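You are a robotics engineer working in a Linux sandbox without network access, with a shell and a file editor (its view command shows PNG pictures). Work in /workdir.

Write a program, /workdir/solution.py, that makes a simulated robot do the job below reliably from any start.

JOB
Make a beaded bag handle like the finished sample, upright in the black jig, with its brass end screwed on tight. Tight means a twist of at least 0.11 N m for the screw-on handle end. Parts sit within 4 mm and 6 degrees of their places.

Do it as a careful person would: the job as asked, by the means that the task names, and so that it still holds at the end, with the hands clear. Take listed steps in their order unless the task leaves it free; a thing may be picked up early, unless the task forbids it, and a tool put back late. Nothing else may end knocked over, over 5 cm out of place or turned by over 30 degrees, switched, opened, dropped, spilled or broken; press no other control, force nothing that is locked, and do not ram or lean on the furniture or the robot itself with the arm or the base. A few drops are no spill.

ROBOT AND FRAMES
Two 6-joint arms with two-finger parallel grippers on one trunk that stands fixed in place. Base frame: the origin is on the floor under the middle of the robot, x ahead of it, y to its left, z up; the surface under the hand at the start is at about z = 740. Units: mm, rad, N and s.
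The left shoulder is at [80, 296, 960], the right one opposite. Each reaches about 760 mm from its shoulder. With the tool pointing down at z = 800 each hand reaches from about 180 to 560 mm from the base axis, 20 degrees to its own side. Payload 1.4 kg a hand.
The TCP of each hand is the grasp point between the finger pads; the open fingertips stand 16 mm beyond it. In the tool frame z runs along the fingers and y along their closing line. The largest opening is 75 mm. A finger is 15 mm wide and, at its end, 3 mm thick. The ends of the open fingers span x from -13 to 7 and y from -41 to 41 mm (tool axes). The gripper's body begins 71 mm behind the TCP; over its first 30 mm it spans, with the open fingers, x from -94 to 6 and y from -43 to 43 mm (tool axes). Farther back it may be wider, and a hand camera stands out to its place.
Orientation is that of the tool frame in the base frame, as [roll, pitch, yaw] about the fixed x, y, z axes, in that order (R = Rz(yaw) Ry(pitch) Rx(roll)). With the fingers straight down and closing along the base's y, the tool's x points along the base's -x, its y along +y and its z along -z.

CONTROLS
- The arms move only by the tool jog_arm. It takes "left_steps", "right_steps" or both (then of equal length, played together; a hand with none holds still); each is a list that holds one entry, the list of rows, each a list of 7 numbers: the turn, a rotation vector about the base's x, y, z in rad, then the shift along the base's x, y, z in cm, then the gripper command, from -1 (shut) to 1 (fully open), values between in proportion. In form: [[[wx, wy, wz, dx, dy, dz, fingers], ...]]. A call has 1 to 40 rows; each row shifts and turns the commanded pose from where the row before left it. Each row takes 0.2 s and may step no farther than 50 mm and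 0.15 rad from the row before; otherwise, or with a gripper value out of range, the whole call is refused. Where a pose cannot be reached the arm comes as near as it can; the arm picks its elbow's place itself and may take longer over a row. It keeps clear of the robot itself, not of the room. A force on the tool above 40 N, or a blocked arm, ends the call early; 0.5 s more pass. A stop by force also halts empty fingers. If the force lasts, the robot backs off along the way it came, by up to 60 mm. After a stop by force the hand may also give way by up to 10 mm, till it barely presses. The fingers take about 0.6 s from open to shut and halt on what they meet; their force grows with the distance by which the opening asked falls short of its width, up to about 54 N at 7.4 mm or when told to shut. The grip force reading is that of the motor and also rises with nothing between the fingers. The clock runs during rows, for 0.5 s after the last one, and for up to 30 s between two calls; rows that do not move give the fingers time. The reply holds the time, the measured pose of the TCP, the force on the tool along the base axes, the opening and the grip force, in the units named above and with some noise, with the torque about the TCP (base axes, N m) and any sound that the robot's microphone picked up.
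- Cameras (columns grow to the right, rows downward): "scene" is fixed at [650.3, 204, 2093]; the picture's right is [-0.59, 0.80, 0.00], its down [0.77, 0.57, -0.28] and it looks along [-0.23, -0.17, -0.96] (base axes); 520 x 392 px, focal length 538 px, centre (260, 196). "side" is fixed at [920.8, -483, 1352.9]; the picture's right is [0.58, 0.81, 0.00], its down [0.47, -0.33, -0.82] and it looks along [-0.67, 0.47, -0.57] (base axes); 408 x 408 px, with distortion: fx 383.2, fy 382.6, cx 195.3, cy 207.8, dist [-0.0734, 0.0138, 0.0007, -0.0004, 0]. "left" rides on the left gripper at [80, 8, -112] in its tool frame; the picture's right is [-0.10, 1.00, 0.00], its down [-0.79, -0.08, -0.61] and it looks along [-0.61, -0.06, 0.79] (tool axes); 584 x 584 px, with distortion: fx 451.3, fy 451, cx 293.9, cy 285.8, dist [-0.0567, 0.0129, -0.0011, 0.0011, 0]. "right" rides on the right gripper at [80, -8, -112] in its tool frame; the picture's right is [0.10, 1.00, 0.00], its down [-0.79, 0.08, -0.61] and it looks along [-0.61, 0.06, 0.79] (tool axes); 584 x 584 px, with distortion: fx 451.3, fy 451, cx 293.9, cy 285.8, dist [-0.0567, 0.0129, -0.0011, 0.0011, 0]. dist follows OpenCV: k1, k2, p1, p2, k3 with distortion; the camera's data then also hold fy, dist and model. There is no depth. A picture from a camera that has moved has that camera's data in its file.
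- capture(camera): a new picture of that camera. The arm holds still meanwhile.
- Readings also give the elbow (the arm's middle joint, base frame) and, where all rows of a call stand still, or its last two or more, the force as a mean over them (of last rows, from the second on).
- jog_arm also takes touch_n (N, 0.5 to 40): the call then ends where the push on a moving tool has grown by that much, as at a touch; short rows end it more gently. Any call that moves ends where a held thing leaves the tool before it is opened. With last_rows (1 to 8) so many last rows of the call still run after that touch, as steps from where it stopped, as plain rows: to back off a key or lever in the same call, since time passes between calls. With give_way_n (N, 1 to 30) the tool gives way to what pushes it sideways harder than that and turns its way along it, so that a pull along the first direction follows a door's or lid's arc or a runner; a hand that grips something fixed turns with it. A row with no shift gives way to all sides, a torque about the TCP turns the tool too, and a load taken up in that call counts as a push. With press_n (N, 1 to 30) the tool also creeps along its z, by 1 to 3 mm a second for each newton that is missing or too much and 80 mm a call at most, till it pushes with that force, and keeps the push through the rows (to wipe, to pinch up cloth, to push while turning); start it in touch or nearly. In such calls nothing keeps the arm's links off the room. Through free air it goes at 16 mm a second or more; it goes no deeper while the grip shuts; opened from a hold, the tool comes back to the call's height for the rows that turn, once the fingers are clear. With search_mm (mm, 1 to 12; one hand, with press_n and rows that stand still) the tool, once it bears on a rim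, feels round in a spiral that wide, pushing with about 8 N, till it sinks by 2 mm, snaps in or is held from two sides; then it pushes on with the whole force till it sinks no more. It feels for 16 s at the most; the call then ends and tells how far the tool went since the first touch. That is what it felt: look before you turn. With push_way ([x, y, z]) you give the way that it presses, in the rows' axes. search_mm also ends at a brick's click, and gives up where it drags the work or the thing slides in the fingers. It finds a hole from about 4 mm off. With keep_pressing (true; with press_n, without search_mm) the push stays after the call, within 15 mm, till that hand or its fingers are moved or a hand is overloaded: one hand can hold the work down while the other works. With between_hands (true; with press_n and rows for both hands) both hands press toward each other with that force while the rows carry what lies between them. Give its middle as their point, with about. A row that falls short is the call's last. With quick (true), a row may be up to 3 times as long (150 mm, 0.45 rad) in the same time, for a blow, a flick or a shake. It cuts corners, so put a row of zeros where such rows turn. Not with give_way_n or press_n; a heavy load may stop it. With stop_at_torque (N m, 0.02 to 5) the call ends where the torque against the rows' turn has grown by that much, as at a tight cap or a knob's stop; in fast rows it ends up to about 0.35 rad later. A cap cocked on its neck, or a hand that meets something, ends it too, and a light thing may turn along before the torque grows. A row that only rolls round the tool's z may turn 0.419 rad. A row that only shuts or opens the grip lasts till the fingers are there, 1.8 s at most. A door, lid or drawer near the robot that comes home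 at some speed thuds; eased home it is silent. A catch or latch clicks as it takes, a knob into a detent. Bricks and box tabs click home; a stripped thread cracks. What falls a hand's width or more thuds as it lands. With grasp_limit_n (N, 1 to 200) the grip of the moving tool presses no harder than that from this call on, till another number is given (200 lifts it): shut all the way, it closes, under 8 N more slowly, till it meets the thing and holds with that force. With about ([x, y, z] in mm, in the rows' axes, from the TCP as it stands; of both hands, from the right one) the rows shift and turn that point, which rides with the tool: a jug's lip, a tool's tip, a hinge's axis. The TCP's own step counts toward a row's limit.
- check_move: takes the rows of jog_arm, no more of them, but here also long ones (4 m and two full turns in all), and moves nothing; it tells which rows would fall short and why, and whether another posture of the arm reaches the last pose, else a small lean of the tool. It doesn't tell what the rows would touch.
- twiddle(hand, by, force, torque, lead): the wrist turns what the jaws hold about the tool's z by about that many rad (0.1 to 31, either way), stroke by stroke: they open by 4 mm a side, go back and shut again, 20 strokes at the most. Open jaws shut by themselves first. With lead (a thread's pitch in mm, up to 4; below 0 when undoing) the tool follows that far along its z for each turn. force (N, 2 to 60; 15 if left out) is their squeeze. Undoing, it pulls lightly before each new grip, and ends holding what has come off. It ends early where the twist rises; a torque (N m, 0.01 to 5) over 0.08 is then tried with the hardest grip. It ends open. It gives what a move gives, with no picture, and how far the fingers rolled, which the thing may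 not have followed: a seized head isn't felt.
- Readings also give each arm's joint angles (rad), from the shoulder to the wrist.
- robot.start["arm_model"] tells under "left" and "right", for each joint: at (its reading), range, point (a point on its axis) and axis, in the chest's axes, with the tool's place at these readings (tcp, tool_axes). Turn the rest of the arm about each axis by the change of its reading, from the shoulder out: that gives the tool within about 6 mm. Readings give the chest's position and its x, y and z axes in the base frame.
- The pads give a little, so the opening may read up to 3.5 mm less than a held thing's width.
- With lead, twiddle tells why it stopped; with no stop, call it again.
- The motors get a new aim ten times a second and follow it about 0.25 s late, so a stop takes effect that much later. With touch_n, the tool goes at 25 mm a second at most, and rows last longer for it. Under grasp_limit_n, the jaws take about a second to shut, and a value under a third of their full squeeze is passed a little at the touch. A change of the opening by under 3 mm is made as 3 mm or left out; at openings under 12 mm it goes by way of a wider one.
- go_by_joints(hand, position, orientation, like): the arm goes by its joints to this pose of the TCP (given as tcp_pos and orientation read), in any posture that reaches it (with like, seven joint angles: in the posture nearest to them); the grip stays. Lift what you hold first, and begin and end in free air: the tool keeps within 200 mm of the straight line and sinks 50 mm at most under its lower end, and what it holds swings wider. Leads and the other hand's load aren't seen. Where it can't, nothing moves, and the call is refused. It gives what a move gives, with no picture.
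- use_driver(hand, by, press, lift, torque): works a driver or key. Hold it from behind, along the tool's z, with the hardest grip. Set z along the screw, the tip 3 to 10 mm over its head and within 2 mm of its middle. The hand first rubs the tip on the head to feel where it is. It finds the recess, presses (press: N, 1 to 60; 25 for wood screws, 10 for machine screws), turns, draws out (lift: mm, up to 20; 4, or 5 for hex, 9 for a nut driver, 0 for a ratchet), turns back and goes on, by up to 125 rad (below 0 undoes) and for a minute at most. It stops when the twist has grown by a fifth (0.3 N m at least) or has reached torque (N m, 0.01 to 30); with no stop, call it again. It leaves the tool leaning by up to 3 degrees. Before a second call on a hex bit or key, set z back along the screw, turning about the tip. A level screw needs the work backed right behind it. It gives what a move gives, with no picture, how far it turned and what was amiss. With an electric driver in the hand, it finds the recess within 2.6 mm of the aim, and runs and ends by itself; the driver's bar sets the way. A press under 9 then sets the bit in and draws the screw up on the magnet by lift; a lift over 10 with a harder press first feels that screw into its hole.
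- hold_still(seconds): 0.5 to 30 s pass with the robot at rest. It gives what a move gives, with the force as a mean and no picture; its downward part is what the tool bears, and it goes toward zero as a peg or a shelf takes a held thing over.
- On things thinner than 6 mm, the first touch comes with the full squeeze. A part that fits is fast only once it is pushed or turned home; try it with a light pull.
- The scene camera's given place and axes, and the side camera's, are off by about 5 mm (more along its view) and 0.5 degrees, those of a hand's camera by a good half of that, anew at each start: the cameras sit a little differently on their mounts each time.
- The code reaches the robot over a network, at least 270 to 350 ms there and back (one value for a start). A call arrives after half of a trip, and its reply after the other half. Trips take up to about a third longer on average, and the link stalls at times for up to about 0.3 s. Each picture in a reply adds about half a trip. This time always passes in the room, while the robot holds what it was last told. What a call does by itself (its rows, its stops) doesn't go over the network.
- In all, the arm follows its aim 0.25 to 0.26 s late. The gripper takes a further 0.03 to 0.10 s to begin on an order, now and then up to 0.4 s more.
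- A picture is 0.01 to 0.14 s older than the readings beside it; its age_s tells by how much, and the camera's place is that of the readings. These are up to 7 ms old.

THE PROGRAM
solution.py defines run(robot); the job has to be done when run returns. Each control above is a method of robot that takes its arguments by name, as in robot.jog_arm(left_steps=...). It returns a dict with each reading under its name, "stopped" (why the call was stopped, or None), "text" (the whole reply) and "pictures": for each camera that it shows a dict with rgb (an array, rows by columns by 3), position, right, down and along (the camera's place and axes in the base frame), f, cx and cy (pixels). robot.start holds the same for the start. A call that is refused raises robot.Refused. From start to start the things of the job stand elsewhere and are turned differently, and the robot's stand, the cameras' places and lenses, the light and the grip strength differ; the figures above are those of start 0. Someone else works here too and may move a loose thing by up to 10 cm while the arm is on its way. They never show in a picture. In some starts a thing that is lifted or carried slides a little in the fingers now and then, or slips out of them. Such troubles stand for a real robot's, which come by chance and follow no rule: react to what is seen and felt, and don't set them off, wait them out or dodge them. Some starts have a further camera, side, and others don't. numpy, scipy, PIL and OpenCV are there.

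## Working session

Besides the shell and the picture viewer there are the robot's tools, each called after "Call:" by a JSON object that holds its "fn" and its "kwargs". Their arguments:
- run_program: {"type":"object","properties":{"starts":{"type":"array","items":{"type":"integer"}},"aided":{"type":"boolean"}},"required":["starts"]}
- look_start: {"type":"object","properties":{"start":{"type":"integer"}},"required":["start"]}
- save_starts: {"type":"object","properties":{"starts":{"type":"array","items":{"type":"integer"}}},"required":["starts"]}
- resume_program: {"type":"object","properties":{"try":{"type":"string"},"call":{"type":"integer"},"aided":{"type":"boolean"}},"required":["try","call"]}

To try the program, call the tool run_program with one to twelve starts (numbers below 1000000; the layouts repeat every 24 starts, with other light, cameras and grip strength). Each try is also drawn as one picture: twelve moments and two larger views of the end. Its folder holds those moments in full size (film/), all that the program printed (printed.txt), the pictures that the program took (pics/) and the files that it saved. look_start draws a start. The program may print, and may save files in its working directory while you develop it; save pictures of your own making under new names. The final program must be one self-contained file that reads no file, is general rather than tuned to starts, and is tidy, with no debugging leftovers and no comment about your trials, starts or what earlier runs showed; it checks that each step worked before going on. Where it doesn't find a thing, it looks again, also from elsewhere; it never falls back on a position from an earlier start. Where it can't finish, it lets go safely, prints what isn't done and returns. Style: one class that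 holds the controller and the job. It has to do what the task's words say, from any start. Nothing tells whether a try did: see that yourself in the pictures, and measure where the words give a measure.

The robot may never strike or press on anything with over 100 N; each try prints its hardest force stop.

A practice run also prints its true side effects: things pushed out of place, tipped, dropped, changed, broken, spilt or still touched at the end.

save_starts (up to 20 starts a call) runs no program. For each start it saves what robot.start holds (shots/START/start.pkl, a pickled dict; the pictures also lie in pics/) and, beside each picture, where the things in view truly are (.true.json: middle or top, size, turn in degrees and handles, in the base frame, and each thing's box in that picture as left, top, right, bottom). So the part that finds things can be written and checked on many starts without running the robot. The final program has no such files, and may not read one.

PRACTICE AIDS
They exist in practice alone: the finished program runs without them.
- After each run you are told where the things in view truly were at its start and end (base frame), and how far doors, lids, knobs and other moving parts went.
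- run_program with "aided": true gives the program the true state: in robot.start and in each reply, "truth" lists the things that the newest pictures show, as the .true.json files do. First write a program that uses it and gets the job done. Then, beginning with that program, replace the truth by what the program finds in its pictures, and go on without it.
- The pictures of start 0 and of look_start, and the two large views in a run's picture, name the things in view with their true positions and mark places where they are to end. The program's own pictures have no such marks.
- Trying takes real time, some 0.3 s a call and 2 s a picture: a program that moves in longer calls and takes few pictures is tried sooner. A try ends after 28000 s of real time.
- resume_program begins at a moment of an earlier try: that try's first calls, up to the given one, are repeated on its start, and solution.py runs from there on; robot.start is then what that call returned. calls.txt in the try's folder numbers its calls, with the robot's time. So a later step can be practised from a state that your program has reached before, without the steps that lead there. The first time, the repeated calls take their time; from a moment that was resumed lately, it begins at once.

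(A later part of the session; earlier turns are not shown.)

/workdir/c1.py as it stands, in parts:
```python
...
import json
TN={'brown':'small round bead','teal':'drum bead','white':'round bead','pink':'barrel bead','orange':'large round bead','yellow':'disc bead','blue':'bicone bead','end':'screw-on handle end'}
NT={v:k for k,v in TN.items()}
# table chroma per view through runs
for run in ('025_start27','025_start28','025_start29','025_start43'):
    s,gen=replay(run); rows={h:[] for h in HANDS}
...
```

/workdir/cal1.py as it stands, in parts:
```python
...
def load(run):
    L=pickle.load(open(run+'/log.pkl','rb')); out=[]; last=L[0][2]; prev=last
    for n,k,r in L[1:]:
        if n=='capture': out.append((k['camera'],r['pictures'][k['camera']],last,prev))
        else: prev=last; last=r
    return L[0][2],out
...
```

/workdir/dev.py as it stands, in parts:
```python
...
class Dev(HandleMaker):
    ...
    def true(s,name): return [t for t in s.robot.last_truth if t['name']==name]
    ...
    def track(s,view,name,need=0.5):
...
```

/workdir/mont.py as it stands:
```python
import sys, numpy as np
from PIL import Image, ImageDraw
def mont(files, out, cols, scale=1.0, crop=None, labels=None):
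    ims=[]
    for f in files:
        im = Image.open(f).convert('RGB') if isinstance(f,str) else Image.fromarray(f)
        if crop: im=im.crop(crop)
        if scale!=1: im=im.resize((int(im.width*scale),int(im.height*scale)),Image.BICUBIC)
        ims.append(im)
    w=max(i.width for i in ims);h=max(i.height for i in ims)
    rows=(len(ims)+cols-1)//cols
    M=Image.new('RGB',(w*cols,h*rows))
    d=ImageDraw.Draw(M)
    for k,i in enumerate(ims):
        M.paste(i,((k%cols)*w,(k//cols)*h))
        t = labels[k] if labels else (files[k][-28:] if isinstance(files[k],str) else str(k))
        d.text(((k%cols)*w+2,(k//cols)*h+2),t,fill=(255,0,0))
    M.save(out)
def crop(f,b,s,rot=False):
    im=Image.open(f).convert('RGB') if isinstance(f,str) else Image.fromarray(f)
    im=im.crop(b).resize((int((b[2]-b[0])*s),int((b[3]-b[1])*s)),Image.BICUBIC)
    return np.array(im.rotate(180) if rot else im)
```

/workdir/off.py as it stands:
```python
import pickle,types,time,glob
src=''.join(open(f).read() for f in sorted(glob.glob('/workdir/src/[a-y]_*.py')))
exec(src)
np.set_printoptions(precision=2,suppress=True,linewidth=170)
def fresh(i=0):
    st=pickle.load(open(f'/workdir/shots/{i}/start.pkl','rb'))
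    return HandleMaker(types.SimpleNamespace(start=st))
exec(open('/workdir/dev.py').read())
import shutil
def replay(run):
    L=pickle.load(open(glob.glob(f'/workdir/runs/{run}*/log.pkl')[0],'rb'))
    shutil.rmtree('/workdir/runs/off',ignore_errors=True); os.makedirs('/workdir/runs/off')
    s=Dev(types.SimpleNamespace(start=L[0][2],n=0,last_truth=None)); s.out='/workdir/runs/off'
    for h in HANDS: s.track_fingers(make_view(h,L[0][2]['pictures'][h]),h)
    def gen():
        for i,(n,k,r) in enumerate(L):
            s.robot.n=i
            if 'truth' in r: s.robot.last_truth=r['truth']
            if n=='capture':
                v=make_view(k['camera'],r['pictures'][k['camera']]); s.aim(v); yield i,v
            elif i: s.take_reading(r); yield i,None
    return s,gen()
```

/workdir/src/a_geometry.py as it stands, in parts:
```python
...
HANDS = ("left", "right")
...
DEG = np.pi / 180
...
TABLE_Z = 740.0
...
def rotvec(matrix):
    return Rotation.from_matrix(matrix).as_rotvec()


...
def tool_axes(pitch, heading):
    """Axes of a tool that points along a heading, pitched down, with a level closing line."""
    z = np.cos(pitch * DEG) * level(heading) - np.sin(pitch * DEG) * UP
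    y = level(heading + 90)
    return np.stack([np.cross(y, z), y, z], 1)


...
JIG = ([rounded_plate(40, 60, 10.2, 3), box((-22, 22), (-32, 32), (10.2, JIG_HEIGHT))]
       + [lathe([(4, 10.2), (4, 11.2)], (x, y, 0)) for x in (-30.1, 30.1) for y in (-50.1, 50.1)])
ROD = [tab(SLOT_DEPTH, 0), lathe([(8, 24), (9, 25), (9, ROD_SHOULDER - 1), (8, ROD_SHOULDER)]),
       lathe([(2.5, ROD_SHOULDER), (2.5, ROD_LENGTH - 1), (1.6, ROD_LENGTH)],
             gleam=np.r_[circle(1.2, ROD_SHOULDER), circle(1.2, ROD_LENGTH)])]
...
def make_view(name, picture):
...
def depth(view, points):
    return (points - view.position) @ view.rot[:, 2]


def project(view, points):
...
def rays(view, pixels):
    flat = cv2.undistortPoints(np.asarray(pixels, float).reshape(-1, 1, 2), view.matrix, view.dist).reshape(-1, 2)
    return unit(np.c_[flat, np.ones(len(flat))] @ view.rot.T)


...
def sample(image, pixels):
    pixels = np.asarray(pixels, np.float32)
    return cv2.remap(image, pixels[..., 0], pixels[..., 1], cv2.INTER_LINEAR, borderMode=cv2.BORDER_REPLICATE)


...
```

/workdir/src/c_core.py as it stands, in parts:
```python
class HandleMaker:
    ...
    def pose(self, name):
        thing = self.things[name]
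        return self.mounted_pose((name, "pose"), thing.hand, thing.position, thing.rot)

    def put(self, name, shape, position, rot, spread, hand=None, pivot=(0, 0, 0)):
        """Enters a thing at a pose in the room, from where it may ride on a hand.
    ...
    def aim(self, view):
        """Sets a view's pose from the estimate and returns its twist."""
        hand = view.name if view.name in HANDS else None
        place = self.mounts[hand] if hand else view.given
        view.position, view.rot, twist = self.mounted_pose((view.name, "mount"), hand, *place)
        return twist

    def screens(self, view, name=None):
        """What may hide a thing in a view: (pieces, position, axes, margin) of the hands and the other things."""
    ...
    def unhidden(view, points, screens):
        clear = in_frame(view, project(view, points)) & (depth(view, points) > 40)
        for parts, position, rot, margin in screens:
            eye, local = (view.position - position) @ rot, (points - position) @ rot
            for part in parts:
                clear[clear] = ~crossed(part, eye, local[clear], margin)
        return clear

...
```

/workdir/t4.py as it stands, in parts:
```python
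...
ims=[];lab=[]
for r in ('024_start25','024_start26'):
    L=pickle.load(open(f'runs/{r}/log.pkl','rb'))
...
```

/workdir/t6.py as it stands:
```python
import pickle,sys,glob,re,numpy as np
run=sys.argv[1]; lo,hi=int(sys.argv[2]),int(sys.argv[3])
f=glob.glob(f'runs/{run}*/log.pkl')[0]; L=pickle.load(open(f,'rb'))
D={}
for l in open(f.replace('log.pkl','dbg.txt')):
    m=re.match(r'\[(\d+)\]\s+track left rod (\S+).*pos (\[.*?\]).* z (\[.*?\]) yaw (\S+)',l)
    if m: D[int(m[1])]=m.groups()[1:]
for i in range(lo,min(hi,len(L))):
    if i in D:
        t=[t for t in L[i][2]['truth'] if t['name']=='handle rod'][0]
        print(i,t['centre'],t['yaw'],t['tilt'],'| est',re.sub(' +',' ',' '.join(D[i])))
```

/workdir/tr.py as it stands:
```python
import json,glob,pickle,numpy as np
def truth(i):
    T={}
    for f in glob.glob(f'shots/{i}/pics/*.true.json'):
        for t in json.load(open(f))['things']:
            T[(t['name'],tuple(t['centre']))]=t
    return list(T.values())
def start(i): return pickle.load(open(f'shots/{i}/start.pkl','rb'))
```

```bash
cd /workdir && cat > c2.py <<'E'
exec(open('off.py').read())
import json
TN={'brown':'small round bead','teal':'drum bead','white':'round bead','pink':'barrel bead','orange':'large round bead','yellow':'disc bead','blue':'bicone bead','end':'screw-on handle end'}
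NT={v:k for k,v in TN.items()}
grid=np.array([[x,y,TABLE_Z] for x in np.arange(300,850,12.) for y in np.arange(-500,500,12.)])
def wood(s,v):
    ok=s.unhidden(v,grid,s.screens(v))
    if ok.sum()<60: return None
    c=sample(v.light,project(v,grid[ok])[None])[0]; warm=c[:,0]/(c[:,2]+1e-3)
    return np.median(c[warm>=np.median(warm)],0)
D={}
def add(s,v,T,tag):
    W=wood(s,v)
    if W is None: return
    sc=s.screens(v)
    for t in T:
        k=NT.get(t['name'])
        if not k or 'box' not in t: continue
        l,tp,r,b=t['box']
        if min(l,tp)<3 or max(r,b)>580 or r-l<14 or t['centre'][2]>790: continue
        c=np.array(t['centre']); mid=np.array([(l+r)/2,(tp+b)/2])-0.5
        d=np.linalg.norm(c-v.position); P=v.position+rays(v,mid+np.array([[0,0],[-1,-1],[1,1],[1,-1],[-1,1]])*(r-l)*0.9)*d
        if not s.unhidden(v,P,sc).all(): continue
        a=np.random.rand(60)*6.28; q=np.sqrt(np.random.rand(60))*(0.25 if k=='end' else 0.3)
        px=mid+np.c_[np.cos(a)*q*(r-l),np.sin(a)*q*(b-tp)]
        D.setdefault(k,[]).append((tag,sample(v.light,px[None])[0]/W))
for i in range(40):
    s=fresh(i)
    for h in HANDS:
        v=make_view(h,s.reading['pictures'][h]); s.aim(v)
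        add(s,v,json.load(open(f'shots/{i}/pics/000_{h}.true.json'))['things'],i)
for run in sorted(glob.glob('runs/02[45]_*')):
    s,gen=replay(run[5:])
    for i,v in gen:
        if v is None or v.name not in HANDS or (i>40 and i%2): continue
        add(s,v,s.robot.last_truth,run[-2:])
pickle.dump(D,open('c2.pkl','wb'))
for k in D:
    m=np.array([np.median(x,0) for t,x in D[k]])**(1/2.2); n=m/m.sum(1,keepdims=True)
    print(k,len(m),'r',np.percentile(n[:,0],[2,50,98]),'g',np.percentile(n[:,1],[2,50,98]),'b',np.percentile(n[:,2],[2,50,98]),'lum',np.percentile(m.mean(1),[2,50,98]))
E
python3 c2.py
```

```text
brown 34 r [0.37 0.38 0.39] g [0.31 0.32 0.32] b [0.29 0.3  0.31] lum [0.5  0.55 0.64]
teal 44 r [0.08 0.09 0.12] g [0.37 0.38 0.39] b [0.51 0.53 0.54] lum [0.81 0.89 0.98]
white 38 r [0.26 0.26 0.27] g [0.31 0.31 0.32] b [0.41 0.42 0.43] lum [1.32 1.43 1.57]
pink 44 r [0.37 0.38 0.4 ] g [0.19 0.19 0.2 ] b [0.41 0.43 0.44] lum [0.76 0.85 1.01]
yellow 23 r [0.39 0.41 0.42] g [0.42 0.43 0.44] b [0.15 0.15 0.2 ] lum [0.91 0.95 1.07]
blue 19 r [0.11 0.12 0.13] g [0.26 0.26 0.27] b [0.61 0.62 0.63] lum [0.73 0.78 0.86]
orange 13 r [0.46 0.47 0.5 ] g [0.33 0.34 0.34] b [0.16 0.19 0.2 ] lum [0.7  0.81 0.85]
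end 8 r [0.49 0.5  0.51] g [0.38 0.39 0.39] b [0.09 0.11 0.13] lum [0.45 0.55 0.61]
```

```bash
cd /workdir && cat > c3.py <<'E'
exec(open('off.py').read())
from mont import *
grid=np.array([[x,y,TABLE_Z] for x in np.arange(300,850,12.) for y in np.arange(-500,500,12.)])
def wood(s,v):
    ok=s.unhidden(v,grid,s.screens(v))
    c=sample(v.light,project(v,grid[ok])[None])[0]; warm=c[:,0]/(c[:,2]+1e-3)
    return np.median(c[warm>=np.median(warm)],0)
C=[('wood',.333,.333,1,(200,170,120)),('wood',.345,.333,.65,(120,100,70)),('board',.245,.32,.88,(120,130,140)),('board',.25,.32,.6,(80,90,100)),('jig',.26,.32,.3,(0,0,0)),
('brown',.385,.315,.53,(110,30,0)),('teal',.09,.38,.89,(0,200,170)),('white',.265,.315,1.4,(255,255,255)),('pink',.38,.19,.85,(255,0,160)),('yellow',.41,.43,.95,(255,255,0)),('blue',.12,.26,.78,(0,0,255)),
('orange',.475,.335,.8,(255,110,0)),('brass',.5,.39,.55,(0,255,0)),('brass',.44,.385,.8,(0,160,0))]
def tint(l):
    r=(l+1e-3)**(1/2.2); t=r.sum(-1,keepdims=True); return np.concatenate([r/t,0.1*np.log(t/3)],-1)
P=np.array([[r,g,1-r-g,0.1*np.log(l)] for n,r,g,l,c in C],'f'); col=np.array([c[4] for c in C]+[(60,0,90)],np.uint8)
ims=[]
import sys
for a in sys.argv[1:]:
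    run,idx=a.split(':'); idx=[int(x) for x in idx.split(',')]
    s,gen=replay(run)
    for i,v in gen:
        if i in idx and v is not None:
            T=tint(v.light/wood(s,v)); d=np.linalg.norm(T[:,:,None]-P,axis=3); lab=np.where(d.min(2)<0.1,d.argmin(2),len(C))
            ims+=[v.rgb[::-1,::-1].copy(),col[lab][::-1,::-1].copy()]
        if i>max(idx): break
mont(ims,'v/a.png',4,0.62)
E
python3 c3.py 025_start27:25,27,31 025_start29:4,27 025_start47:25,33 025_start30:25
```

```text
(no output)
```

View /workdir/v/a.png

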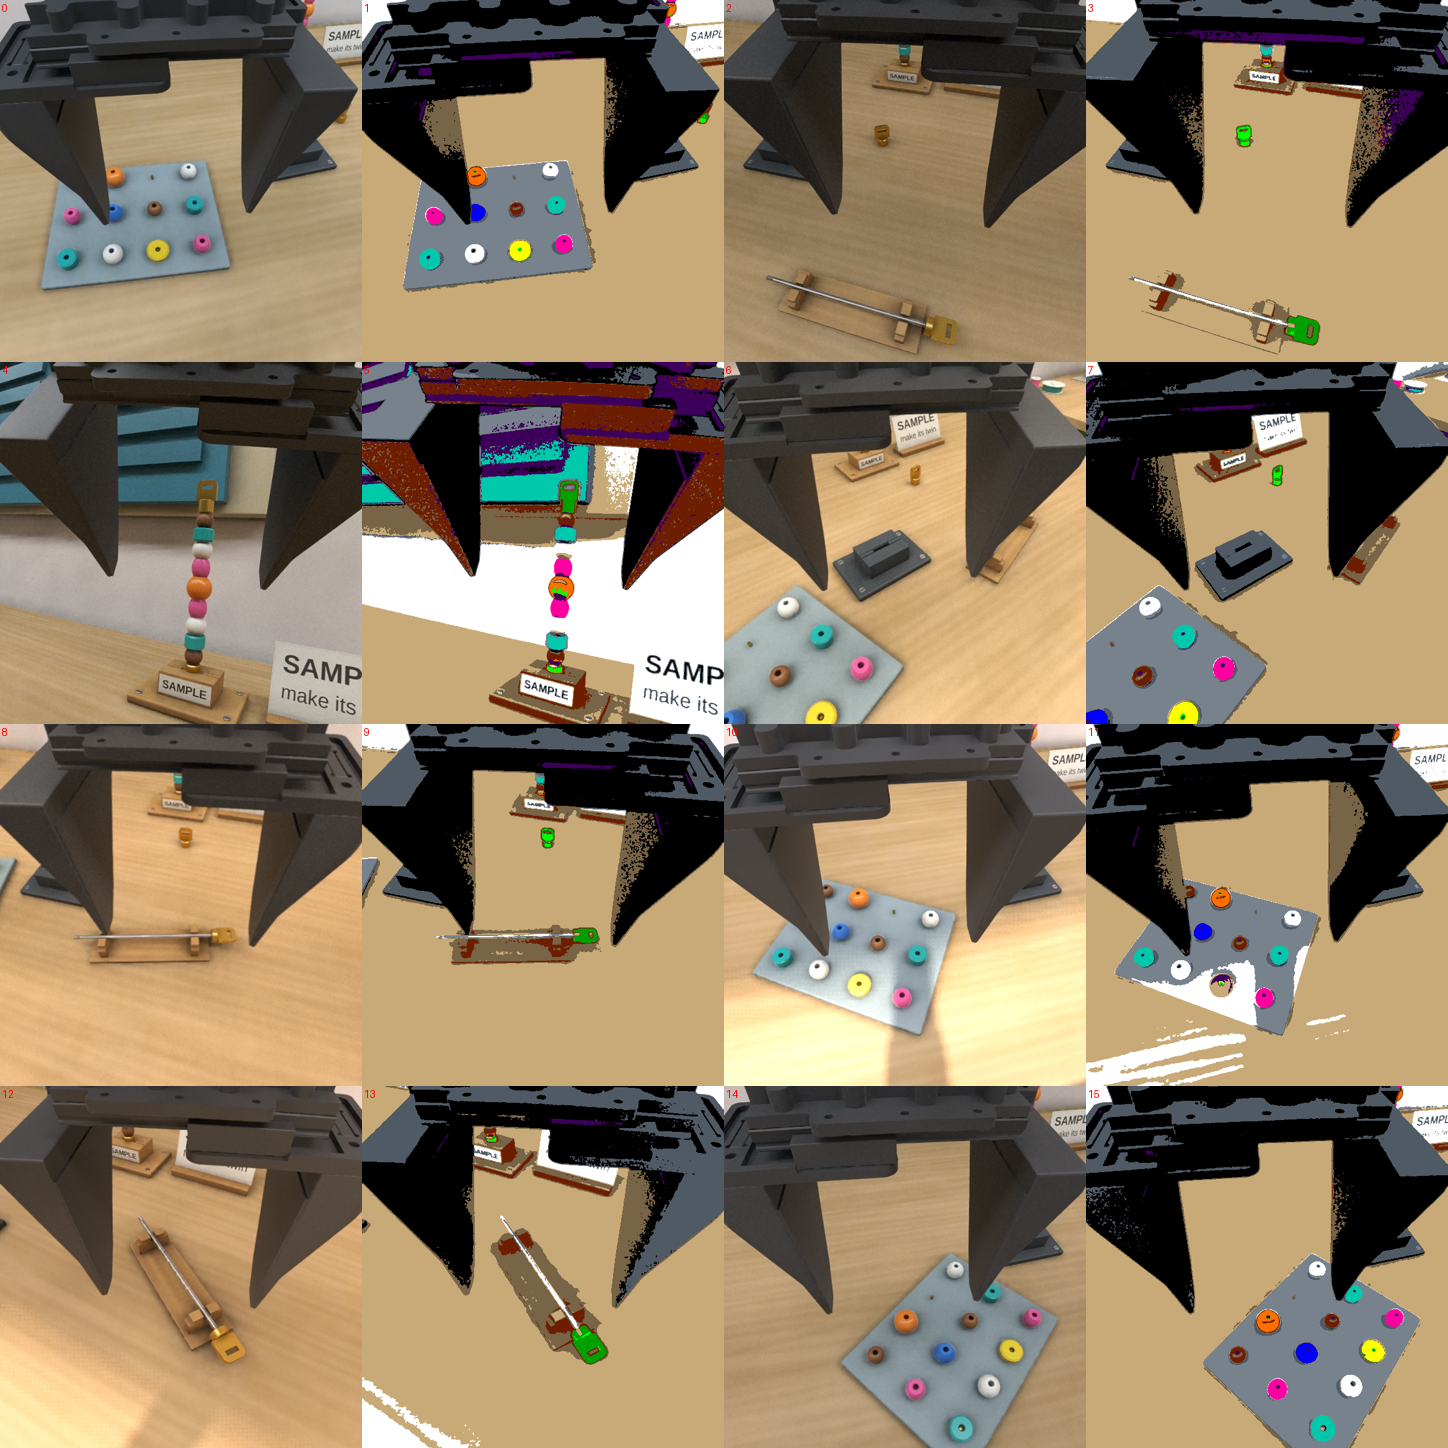

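```bash
cd /workdir && python3 - <<'E'
from mont import *
mont([f'shots/{i}/pics/000_scene.png' for i in range(40)],'v/a.png',8,0.52,crop=(90,130,450,392),labels=[str(i) for i in range(40)])
E
```

```text
(no output)
```

View /workdir/v/a.png

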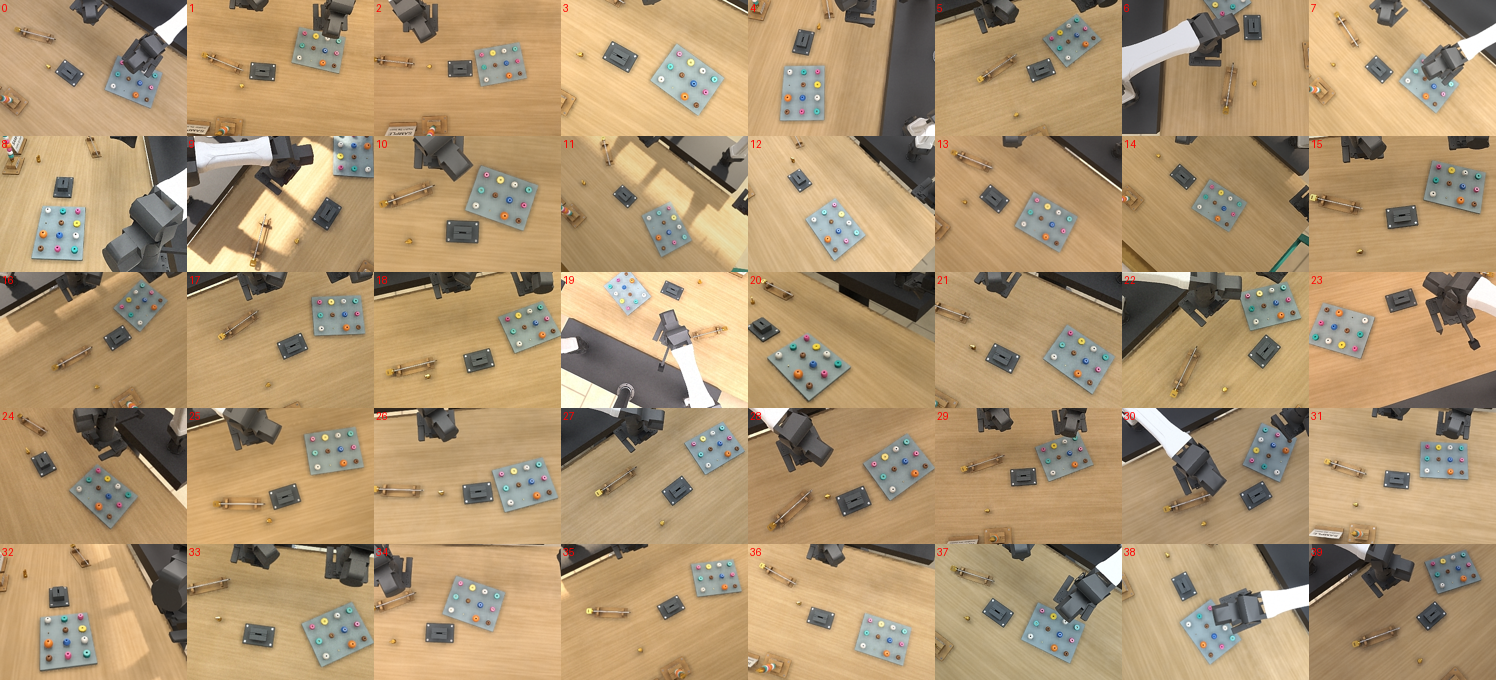

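Call:
{"fn": "save_starts", "kwargs": {"starts": [40,41,42,43,44,45,46,47,48,49,50,51,52,53,54,55,56,57,58,59]}}

```text
shots/40: start.pkl, pics/000_scene.true.json, pics/000_right.true.json, pics/000_left.true.json, pics/000_side.true.json
shots/41: start.pkl, pics/000_scene.true.json, pics/000_right.true.json, pics/000_left.true.json, pics/000_side.true.json
shots/42: start.pkl, pics/000_scene.true.json, pics/000_right.true.json, pics/000_left.true.json, pics/000_side.true.json
shots/43: start.pkl, pics/000_scene.true.json, pics/000_right.true.json, pics/000_left.true.json, pics/000_side.true.json
shots/44: start.pkl, pics/000_scene.true.json, pics/000_right.true.json, pics/000_left.true.json, pics/000_side.true.json
shots/45: start.pkl, pics/000_scene.true.json, pics/000_right.true.json, pics/000_left.true.json, pics/000_side.true.json
shots/46: start.pkl, pics/000_scene.true.json, pics/000_right.true.json, pics/000_left.true.json, pics/000_side.true.json
shots/47: start.pkl, pics/000_scene.true.json, pics/000_right.true.json, pics/000_left.true.json, pics/000_side.true.json
shots/48: start.pkl, pics/000_scene.true.json, pics/000_right.true.json, pics/000_left.true.json, pics/000_side.true.json
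shots/49: start.pkl, pics/000_scene.true.json, pics/000_right.true.json, pics/000_left.true.json, pics/000_side.true.json
shots/50: start.pkl, pics/000_scene.true.json, pics/000_right.true.json, pics/000_left.true.json, pics/000_side.true.json
shots/51: start.pkl, pics/000_scene.true.json, pics/000_right.true.json, pics/000_left.true.json, pics/000_side.true.json
shots/52: start.pkl, pics/000_scene.true.json, pics/000_right.true.json, pics/000_left.true.json, pics/000_side.true.json
shots/53: start.pkl, pics/000_scene.true.json, pics/000_right.true.json, pics/000_left.true.json, pics/000_side.true.json
shots/54: start.pkl, pics/000_scene.true.json, pics/000_right.true.json, pics/000_left.true.json, pics/000_side.true.json
shots/55: start.pkl, pics/000_scene.true.json, pics/000_right.true.json, pics/000_left.true.json, pics/000_side.true.json
shots/56: start.pkl, pics/000_scene.true.json, pics/000_right.true.json, pics/000_left.true.json, pics/000_side.true.json
shots/57: start.pkl, pics/000_scene.true.json, pics/000_right.true.json, pics/000_left.true.json, pics/000_side.true.json
shots/58: start.pkl, pics/000_scene.true.json, pics/000_right.true.json, pics/000_left.true.json, pics/000_side.true.json
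shots/59: start.pkl, pics/000_scene.true.json, pics/000_right.true.json, pics/000_left.true.json, pics/000_side.true.json
```

Call:
{"fn": "save_starts", "kwargs": {"starts": [60,61,62,63,64,65,66,67,68,69,70,71,72,73,74,75,76,77,78,79]}}

```text
shots/60: start.pkl, pics/000_scene.true.json, pics/000_right.true.json, pics/000_left.true.json, pics/000_side.true.json
shots/61: start.pkl, pics/000_scene.true.json, pics/000_right.true.json, pics/000_left.true.json, pics/000_side.true.json
shots/62: start.pkl, pics/000_scene.true.json, pics/000_right.true.json, pics/000_left.true.json, pics/000_side.true.json
shots/63: start.pkl, pics/000_scene.true.json, pics/000_right.true.json, pics/000_left.true.json, pics/000_side.true.json
shots/64: start.pkl, pics/000_scene.true.json, pics/000_right.true.json, pics/000_left.true.json, pics/000_side.true.json
shots/65: start.pkl, pics/000_scene.true.json, pics/000_right.true.json, pics/000_left.true.json, pics/000_side.true.json
shots/66: start.pkl, pics/000_scene.true.json, pics/000_right.true.json, pics/000_left.true.json, pics/000_side.true.json
shots/67: start.pkl, pics/000_scene.true.json, pics/000_right.true.json, pics/000_left.true.json, pics/000_side.true.json
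shots/68: start.pkl, pics/000_scene.true.json, pics/000_right.true.json, pics/000_left.true.json, pics/000_side.true.json
shots/69: start.pkl, pics/000_scene.true.json, pics/000_right.true.json, pics/000_left.true.json, pics/000_side.true.json
shots/70: start.pkl, pics/000_scene.true.json, pics/000_right.true.json, pics/000_left.true.json, pics/000_side.true.json
shots/71: start.pkl, pics/000_scene.true.json, pics/000_right.true.json, pics/000_left.true.json, pics/000_side.true.json
shots/72: start.pkl, pics/000_scene.true.json, pics/000_right.true.json, pics/000_left.true.json, pics/000_side.true.json
shots/73: start.pkl, pics/000_scene.true.json, pics/000_right.true.json, pics/000_left.true.json, pics/000_side.true.json
shots/74: start.pkl, pics/000_scene.true.json, pics/000_right.true.json, pics/000_left.true.json, pics/000_side.true.json
shots/75: start.pkl, pics/000_scene.true.json, pics/000_right.true.json, pics/000_left.true.json, pics/000_side.true.json
shots/76: start.pkl, pics/000_scene.true.json, pics/000_right.true.json, pics/000_left.true.json, pics/000_side.true.json
shots/77: start.pkl, pics/000_scene.true.json, pics/000_right.true.json, pics/000_left.true.json, pics/000_side.true.json
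shots/78: start.pkl, pics/000_scene.true.json, pics/000_right.true.json, pics/000_left.true.json, pics/000_side.true.json
shots/79: start.pkl, pics/000_scene.true.json, pics/000_right.true.json, pics/000_left.true.json, pics/000_side.true.json
```

Call:
{"fn": "save_starts", "kwargs": {"starts": [80,81,82,83,84,85,86,87,88,89,90,91,92,93,94,95,96,97,98,99]}}

```text
shots/80: start.pkl, pics/000_scene.true.json, pics/000_right.true.json, pics/000_left.true.json, pics/000_side.true.json
shots/81: start.pkl, pics/000_scene.true.json, pics/000_right.true.json, pics/000_left.true.json, pics/000_side.true.json
shots/82: start.pkl, pics/000_scene.true.json, pics/000_right.true.json, pics/000_left.true.json, pics/000_side.true.json
shots/83: start.pkl, pics/000_scene.true.json, pics/000_right.true.json, pics/000_left.true.json, pics/000_side.true.json
shots/84: start.pkl, pics/000_scene.true.json, pics/000_right.true.json, pics/000_left.true.json, pics/000_side.true.json
shots/85: start.pkl, pics/000_scene.true.json, pics/000_right.true.json, pics/000_left.true.json, pics/000_side.true.json
shots/86: start.pkl, pics/000_scene.true.json, pics/000_right.true.json, pics/000_left.true.json, pics/000_side.true.json
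shots/87: start.pkl, pics/000_scene.true.json, pics/000_right.true.json, pics/000_left.true.json, pics/000_side.true.json
shots/88: start.pkl, pics/000_scene.true.json, pics/000_right.true.json, pics/000_left.true.json, pics/000_side.true.json
shots/89: start.pkl, pics/000_scene.true.json, pics/000_right.true.json, pics/000_left.true.json, pics/000_side.true.json
shots/90: start.pkl, pics/000_scene.true.json, pics/000_right.true.json, pics/000_left.true.json, pics/000_side.true.json
shots/91: start.pkl, pics/000_scene.true.json, pics/000_right.true.json, pics/000_left.true.json, pics/000_side.true.json
shots/92: start.pkl, pics/000_scene.true.json, pics/000_right.true.json, pics/000_left.true.json, pics/000_side.true.json
shots/93: start.pkl, pics/000_scene.true.json, pics/000_right.true.json, pics/000_left.true.json, pics/000_side.true.json
shots/94: start.pkl, pics/000_scene.true.json, pics/000_right.true.json, pics/000_left.true.json, pics/000_side.true.json
shots/95: start.pkl, pics/000_scene.true.json, pics/000_right.true.json, pics/000_left.true.json, pics/000_side.true.json
shots/96: start.pkl, pics/000_scene.true.json, pics/000_right.true.json, pics/000_left.true.json, pics/000_side.true.json
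shots/97: start.pkl, pics/000_scene.true.json, pics/000_right.true.json, pics/000_left.true.json, pics/000_side.true.json
shots/98: start.pkl, pics/000_scene.true.json, pics/000_right.true.json, pics/000_left.true.json, pics/000_side.true.json
shots/99: start.pkl, pics/000_scene.true.json, pics/000_right.true.json, pics/000_left.true.json, pics/000_side.true.json
```

```bash
cd /workdir; python3 - <<'E'
from mont import *
mont([f'shots/{i}/pics/000_scene.png' for i in range(40,100)],'v/a.png',10,0.36,crop=(70,110,470,392),labels=[str(i) for i in range(40,100)])
from tr import *
print({tuple(t['centre'])+(t['yaw'],) for i in range(100) for t in truth(i) if 'sample' in t['name']}, {t['foot_top_z'][0] for i in range(100) for t in truth(i) if 'screw-on' in t['name']}, [i for i in range(100) if 'side' not in start(i)['pictures']])
E
```

```text
set() {740.0} []
```

View /workdir/v/a.png

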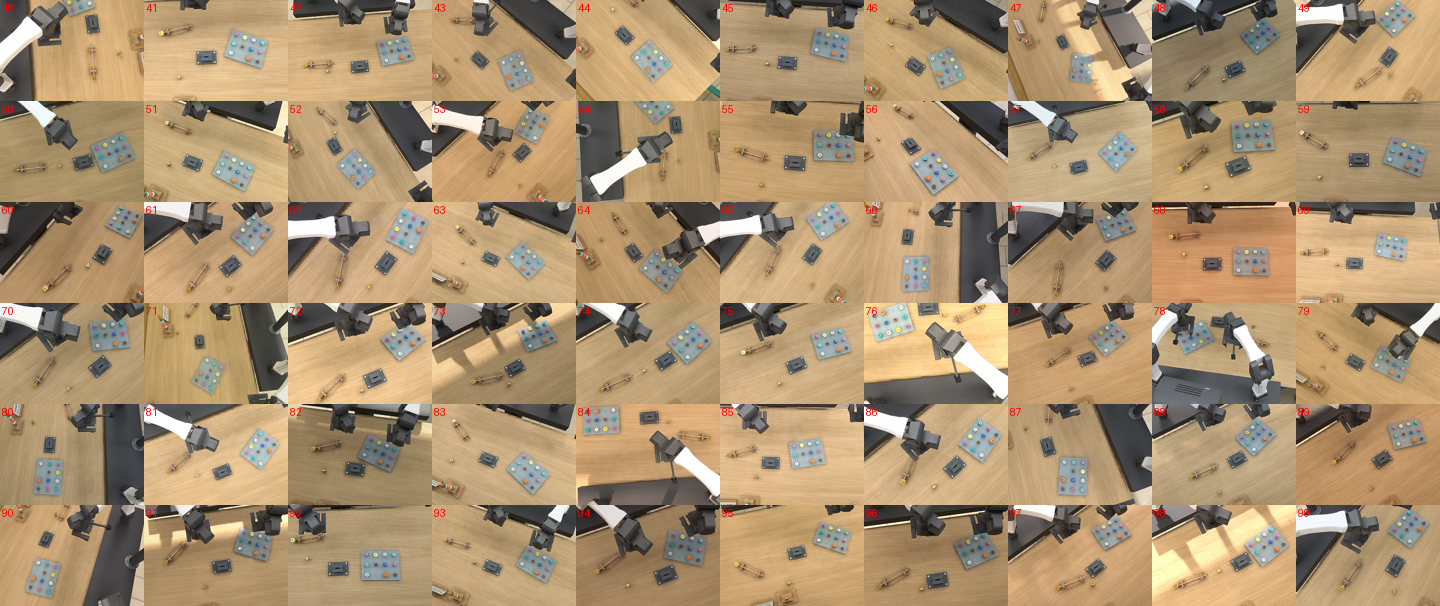

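```bash
cd /workdir && cat > t7.py <<'E'
exec(open('off.py').read())
from mont import *
ims=[]
for run in ('025_start27','025_start28','025_start30','025_start47','024_start26'):
    s,gen=replay(run); s.draw=False
    s.put('jig',JIG,[550,0,740.],np.eye(3),[.1,.1,.1,.01,.01,.01]); o=[]
    for i,v in gen:
        if v is None or v.name not in HANDS: continue
        if i<24: s.track(v,'jig'); continue
        t=s.true('handle rod')
        if not t or v.name!='right' or i<32: continue
        t=t[0]
        if t['centre'][2]>770: break
        R=tool_axes(0,t['yaw']-90); c=np.array(t['centre']); p=c-107*R[:,2]
        s.put('rod',ROD[:2],p,R,[3,3,1,1,1,1]); b=s.blocks['rod','pose']; s.cov[b.start+3:b.stop,b.start+3:b.stop]+=np.outer(R[:,2],R[:,2])*(12*DEG)**2
        sh=s.track(v,'rod',0.3); p2,R2,_=s.pose('rod')
        if sh: o.append('%d:%.1f(%.2f)'%(i,rotvec(R2@R.T)@R[:,2]/DEG,sh))
        if sh>0.6 and depth(v,p2)<170 and len(ims)<6:
            zz=np.arange(-3,27,0.1); yy=np.arange(-15,15,0.1)
            P=p2+zz[None,:,None]*R2[:,2]+yy[:,None,None]*R2[:,1]+2*R2[:,0]*np.sign(R2[2,0])
            im=sample(v.rgb,project(v,P)).copy()
            for z in (0,6,11,24): im[::6,(z+3)*10]=(255,0,0)
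            for y in (-12,-6,6,12): im[(y+15)*10,::6]=(255,0,0)
            ims.append(im)
    print(run,o)
mont(ims,'v/a.png',3)
E
python3 t7.py; for r in 025_start27 025_start28 025_start29 025_start30 025_start43 025_start47; do grep GRIP.rod runs/$r/dbg.txt | head -1 | cut -c1-40; python3 t6.py $r 40 66 | head -1; done
```

```text
025_start27 ['33:11.1(0.82)', '35:11.1(0.74)', '38:5.4(0.90)', '40:8.1(0.86)', '42:11.0(0.83)']
025_start28 ['33:9.4(0.72)', '35:10.7(0.76)', '38:8.6(0.80)', '40:7.4(0.82)', '42:7.3(0.84)']
025_start30 ['33:9.8(0.90)', '35:6.3(0.80)', '38:6.4(0.90)', '40:9.5(0.87)', '42:7.9(0.82)']
025_start47 ['33:10.1(0.89)', '35:11.0(0.76)', '38:-3.7(0.79)', '44:10.5(0.90)', '46:10.4(0.85)', '48:10.0(0.76)', '51:-3.2(0.85)', '53:-4.2(0.89)', '55:-4.0(0.88)']
024_start26 ['33:9.9(0.87)', '35:9.7(0.78)', '38:5.9(0.90)', '40:7.2(0.89)', '42:9.6(0.89)']
[35] GRIP rod right pitch 20 lean 0 cost
52 [551.0, -1.0, 918.0] 101.0 1 | est 0.94 [549.09 -0.97 811.33] [0.89 0.21] 10.6
[35] GRIP rod right pitch 20 lean 0 cost
52 [552.0, -2.0, 918.0] 100.0 2 | est 0.89 [548. -3.21 811.31] [1.76 0.43] 9.8
[35] GRIP rod right pitch 20 lean 0 cost
52 [550.0, 0.0, 917.0] 101.0 1 | est 0.94 [548.03 -0.9 811.13] [0.93 0.38] 10.5
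[35] GRIP rod right pitch 20 lean 0 cost
52 [546.0, -2.0, 914.0] 101.0 1 | est 0.96 [544.67 -2.08 807.93] [0.54 0.05] 10.2
[35] GRIP rod right pitch 20 lean 20 cos
52 [552.0, 1.0, 911.0] 99.0 1 | est 0.97 [549.92 1.25 803.97] [ 0.32 -0.11] 9.3
[35] GRIP rod right pitch 5 lean -10 cos
65 [552.0, -1.0, 918.0] 103.0 1 | est 0.68 [553.88 -3.57 811.26] [-0.15 0.76] 1.4
```

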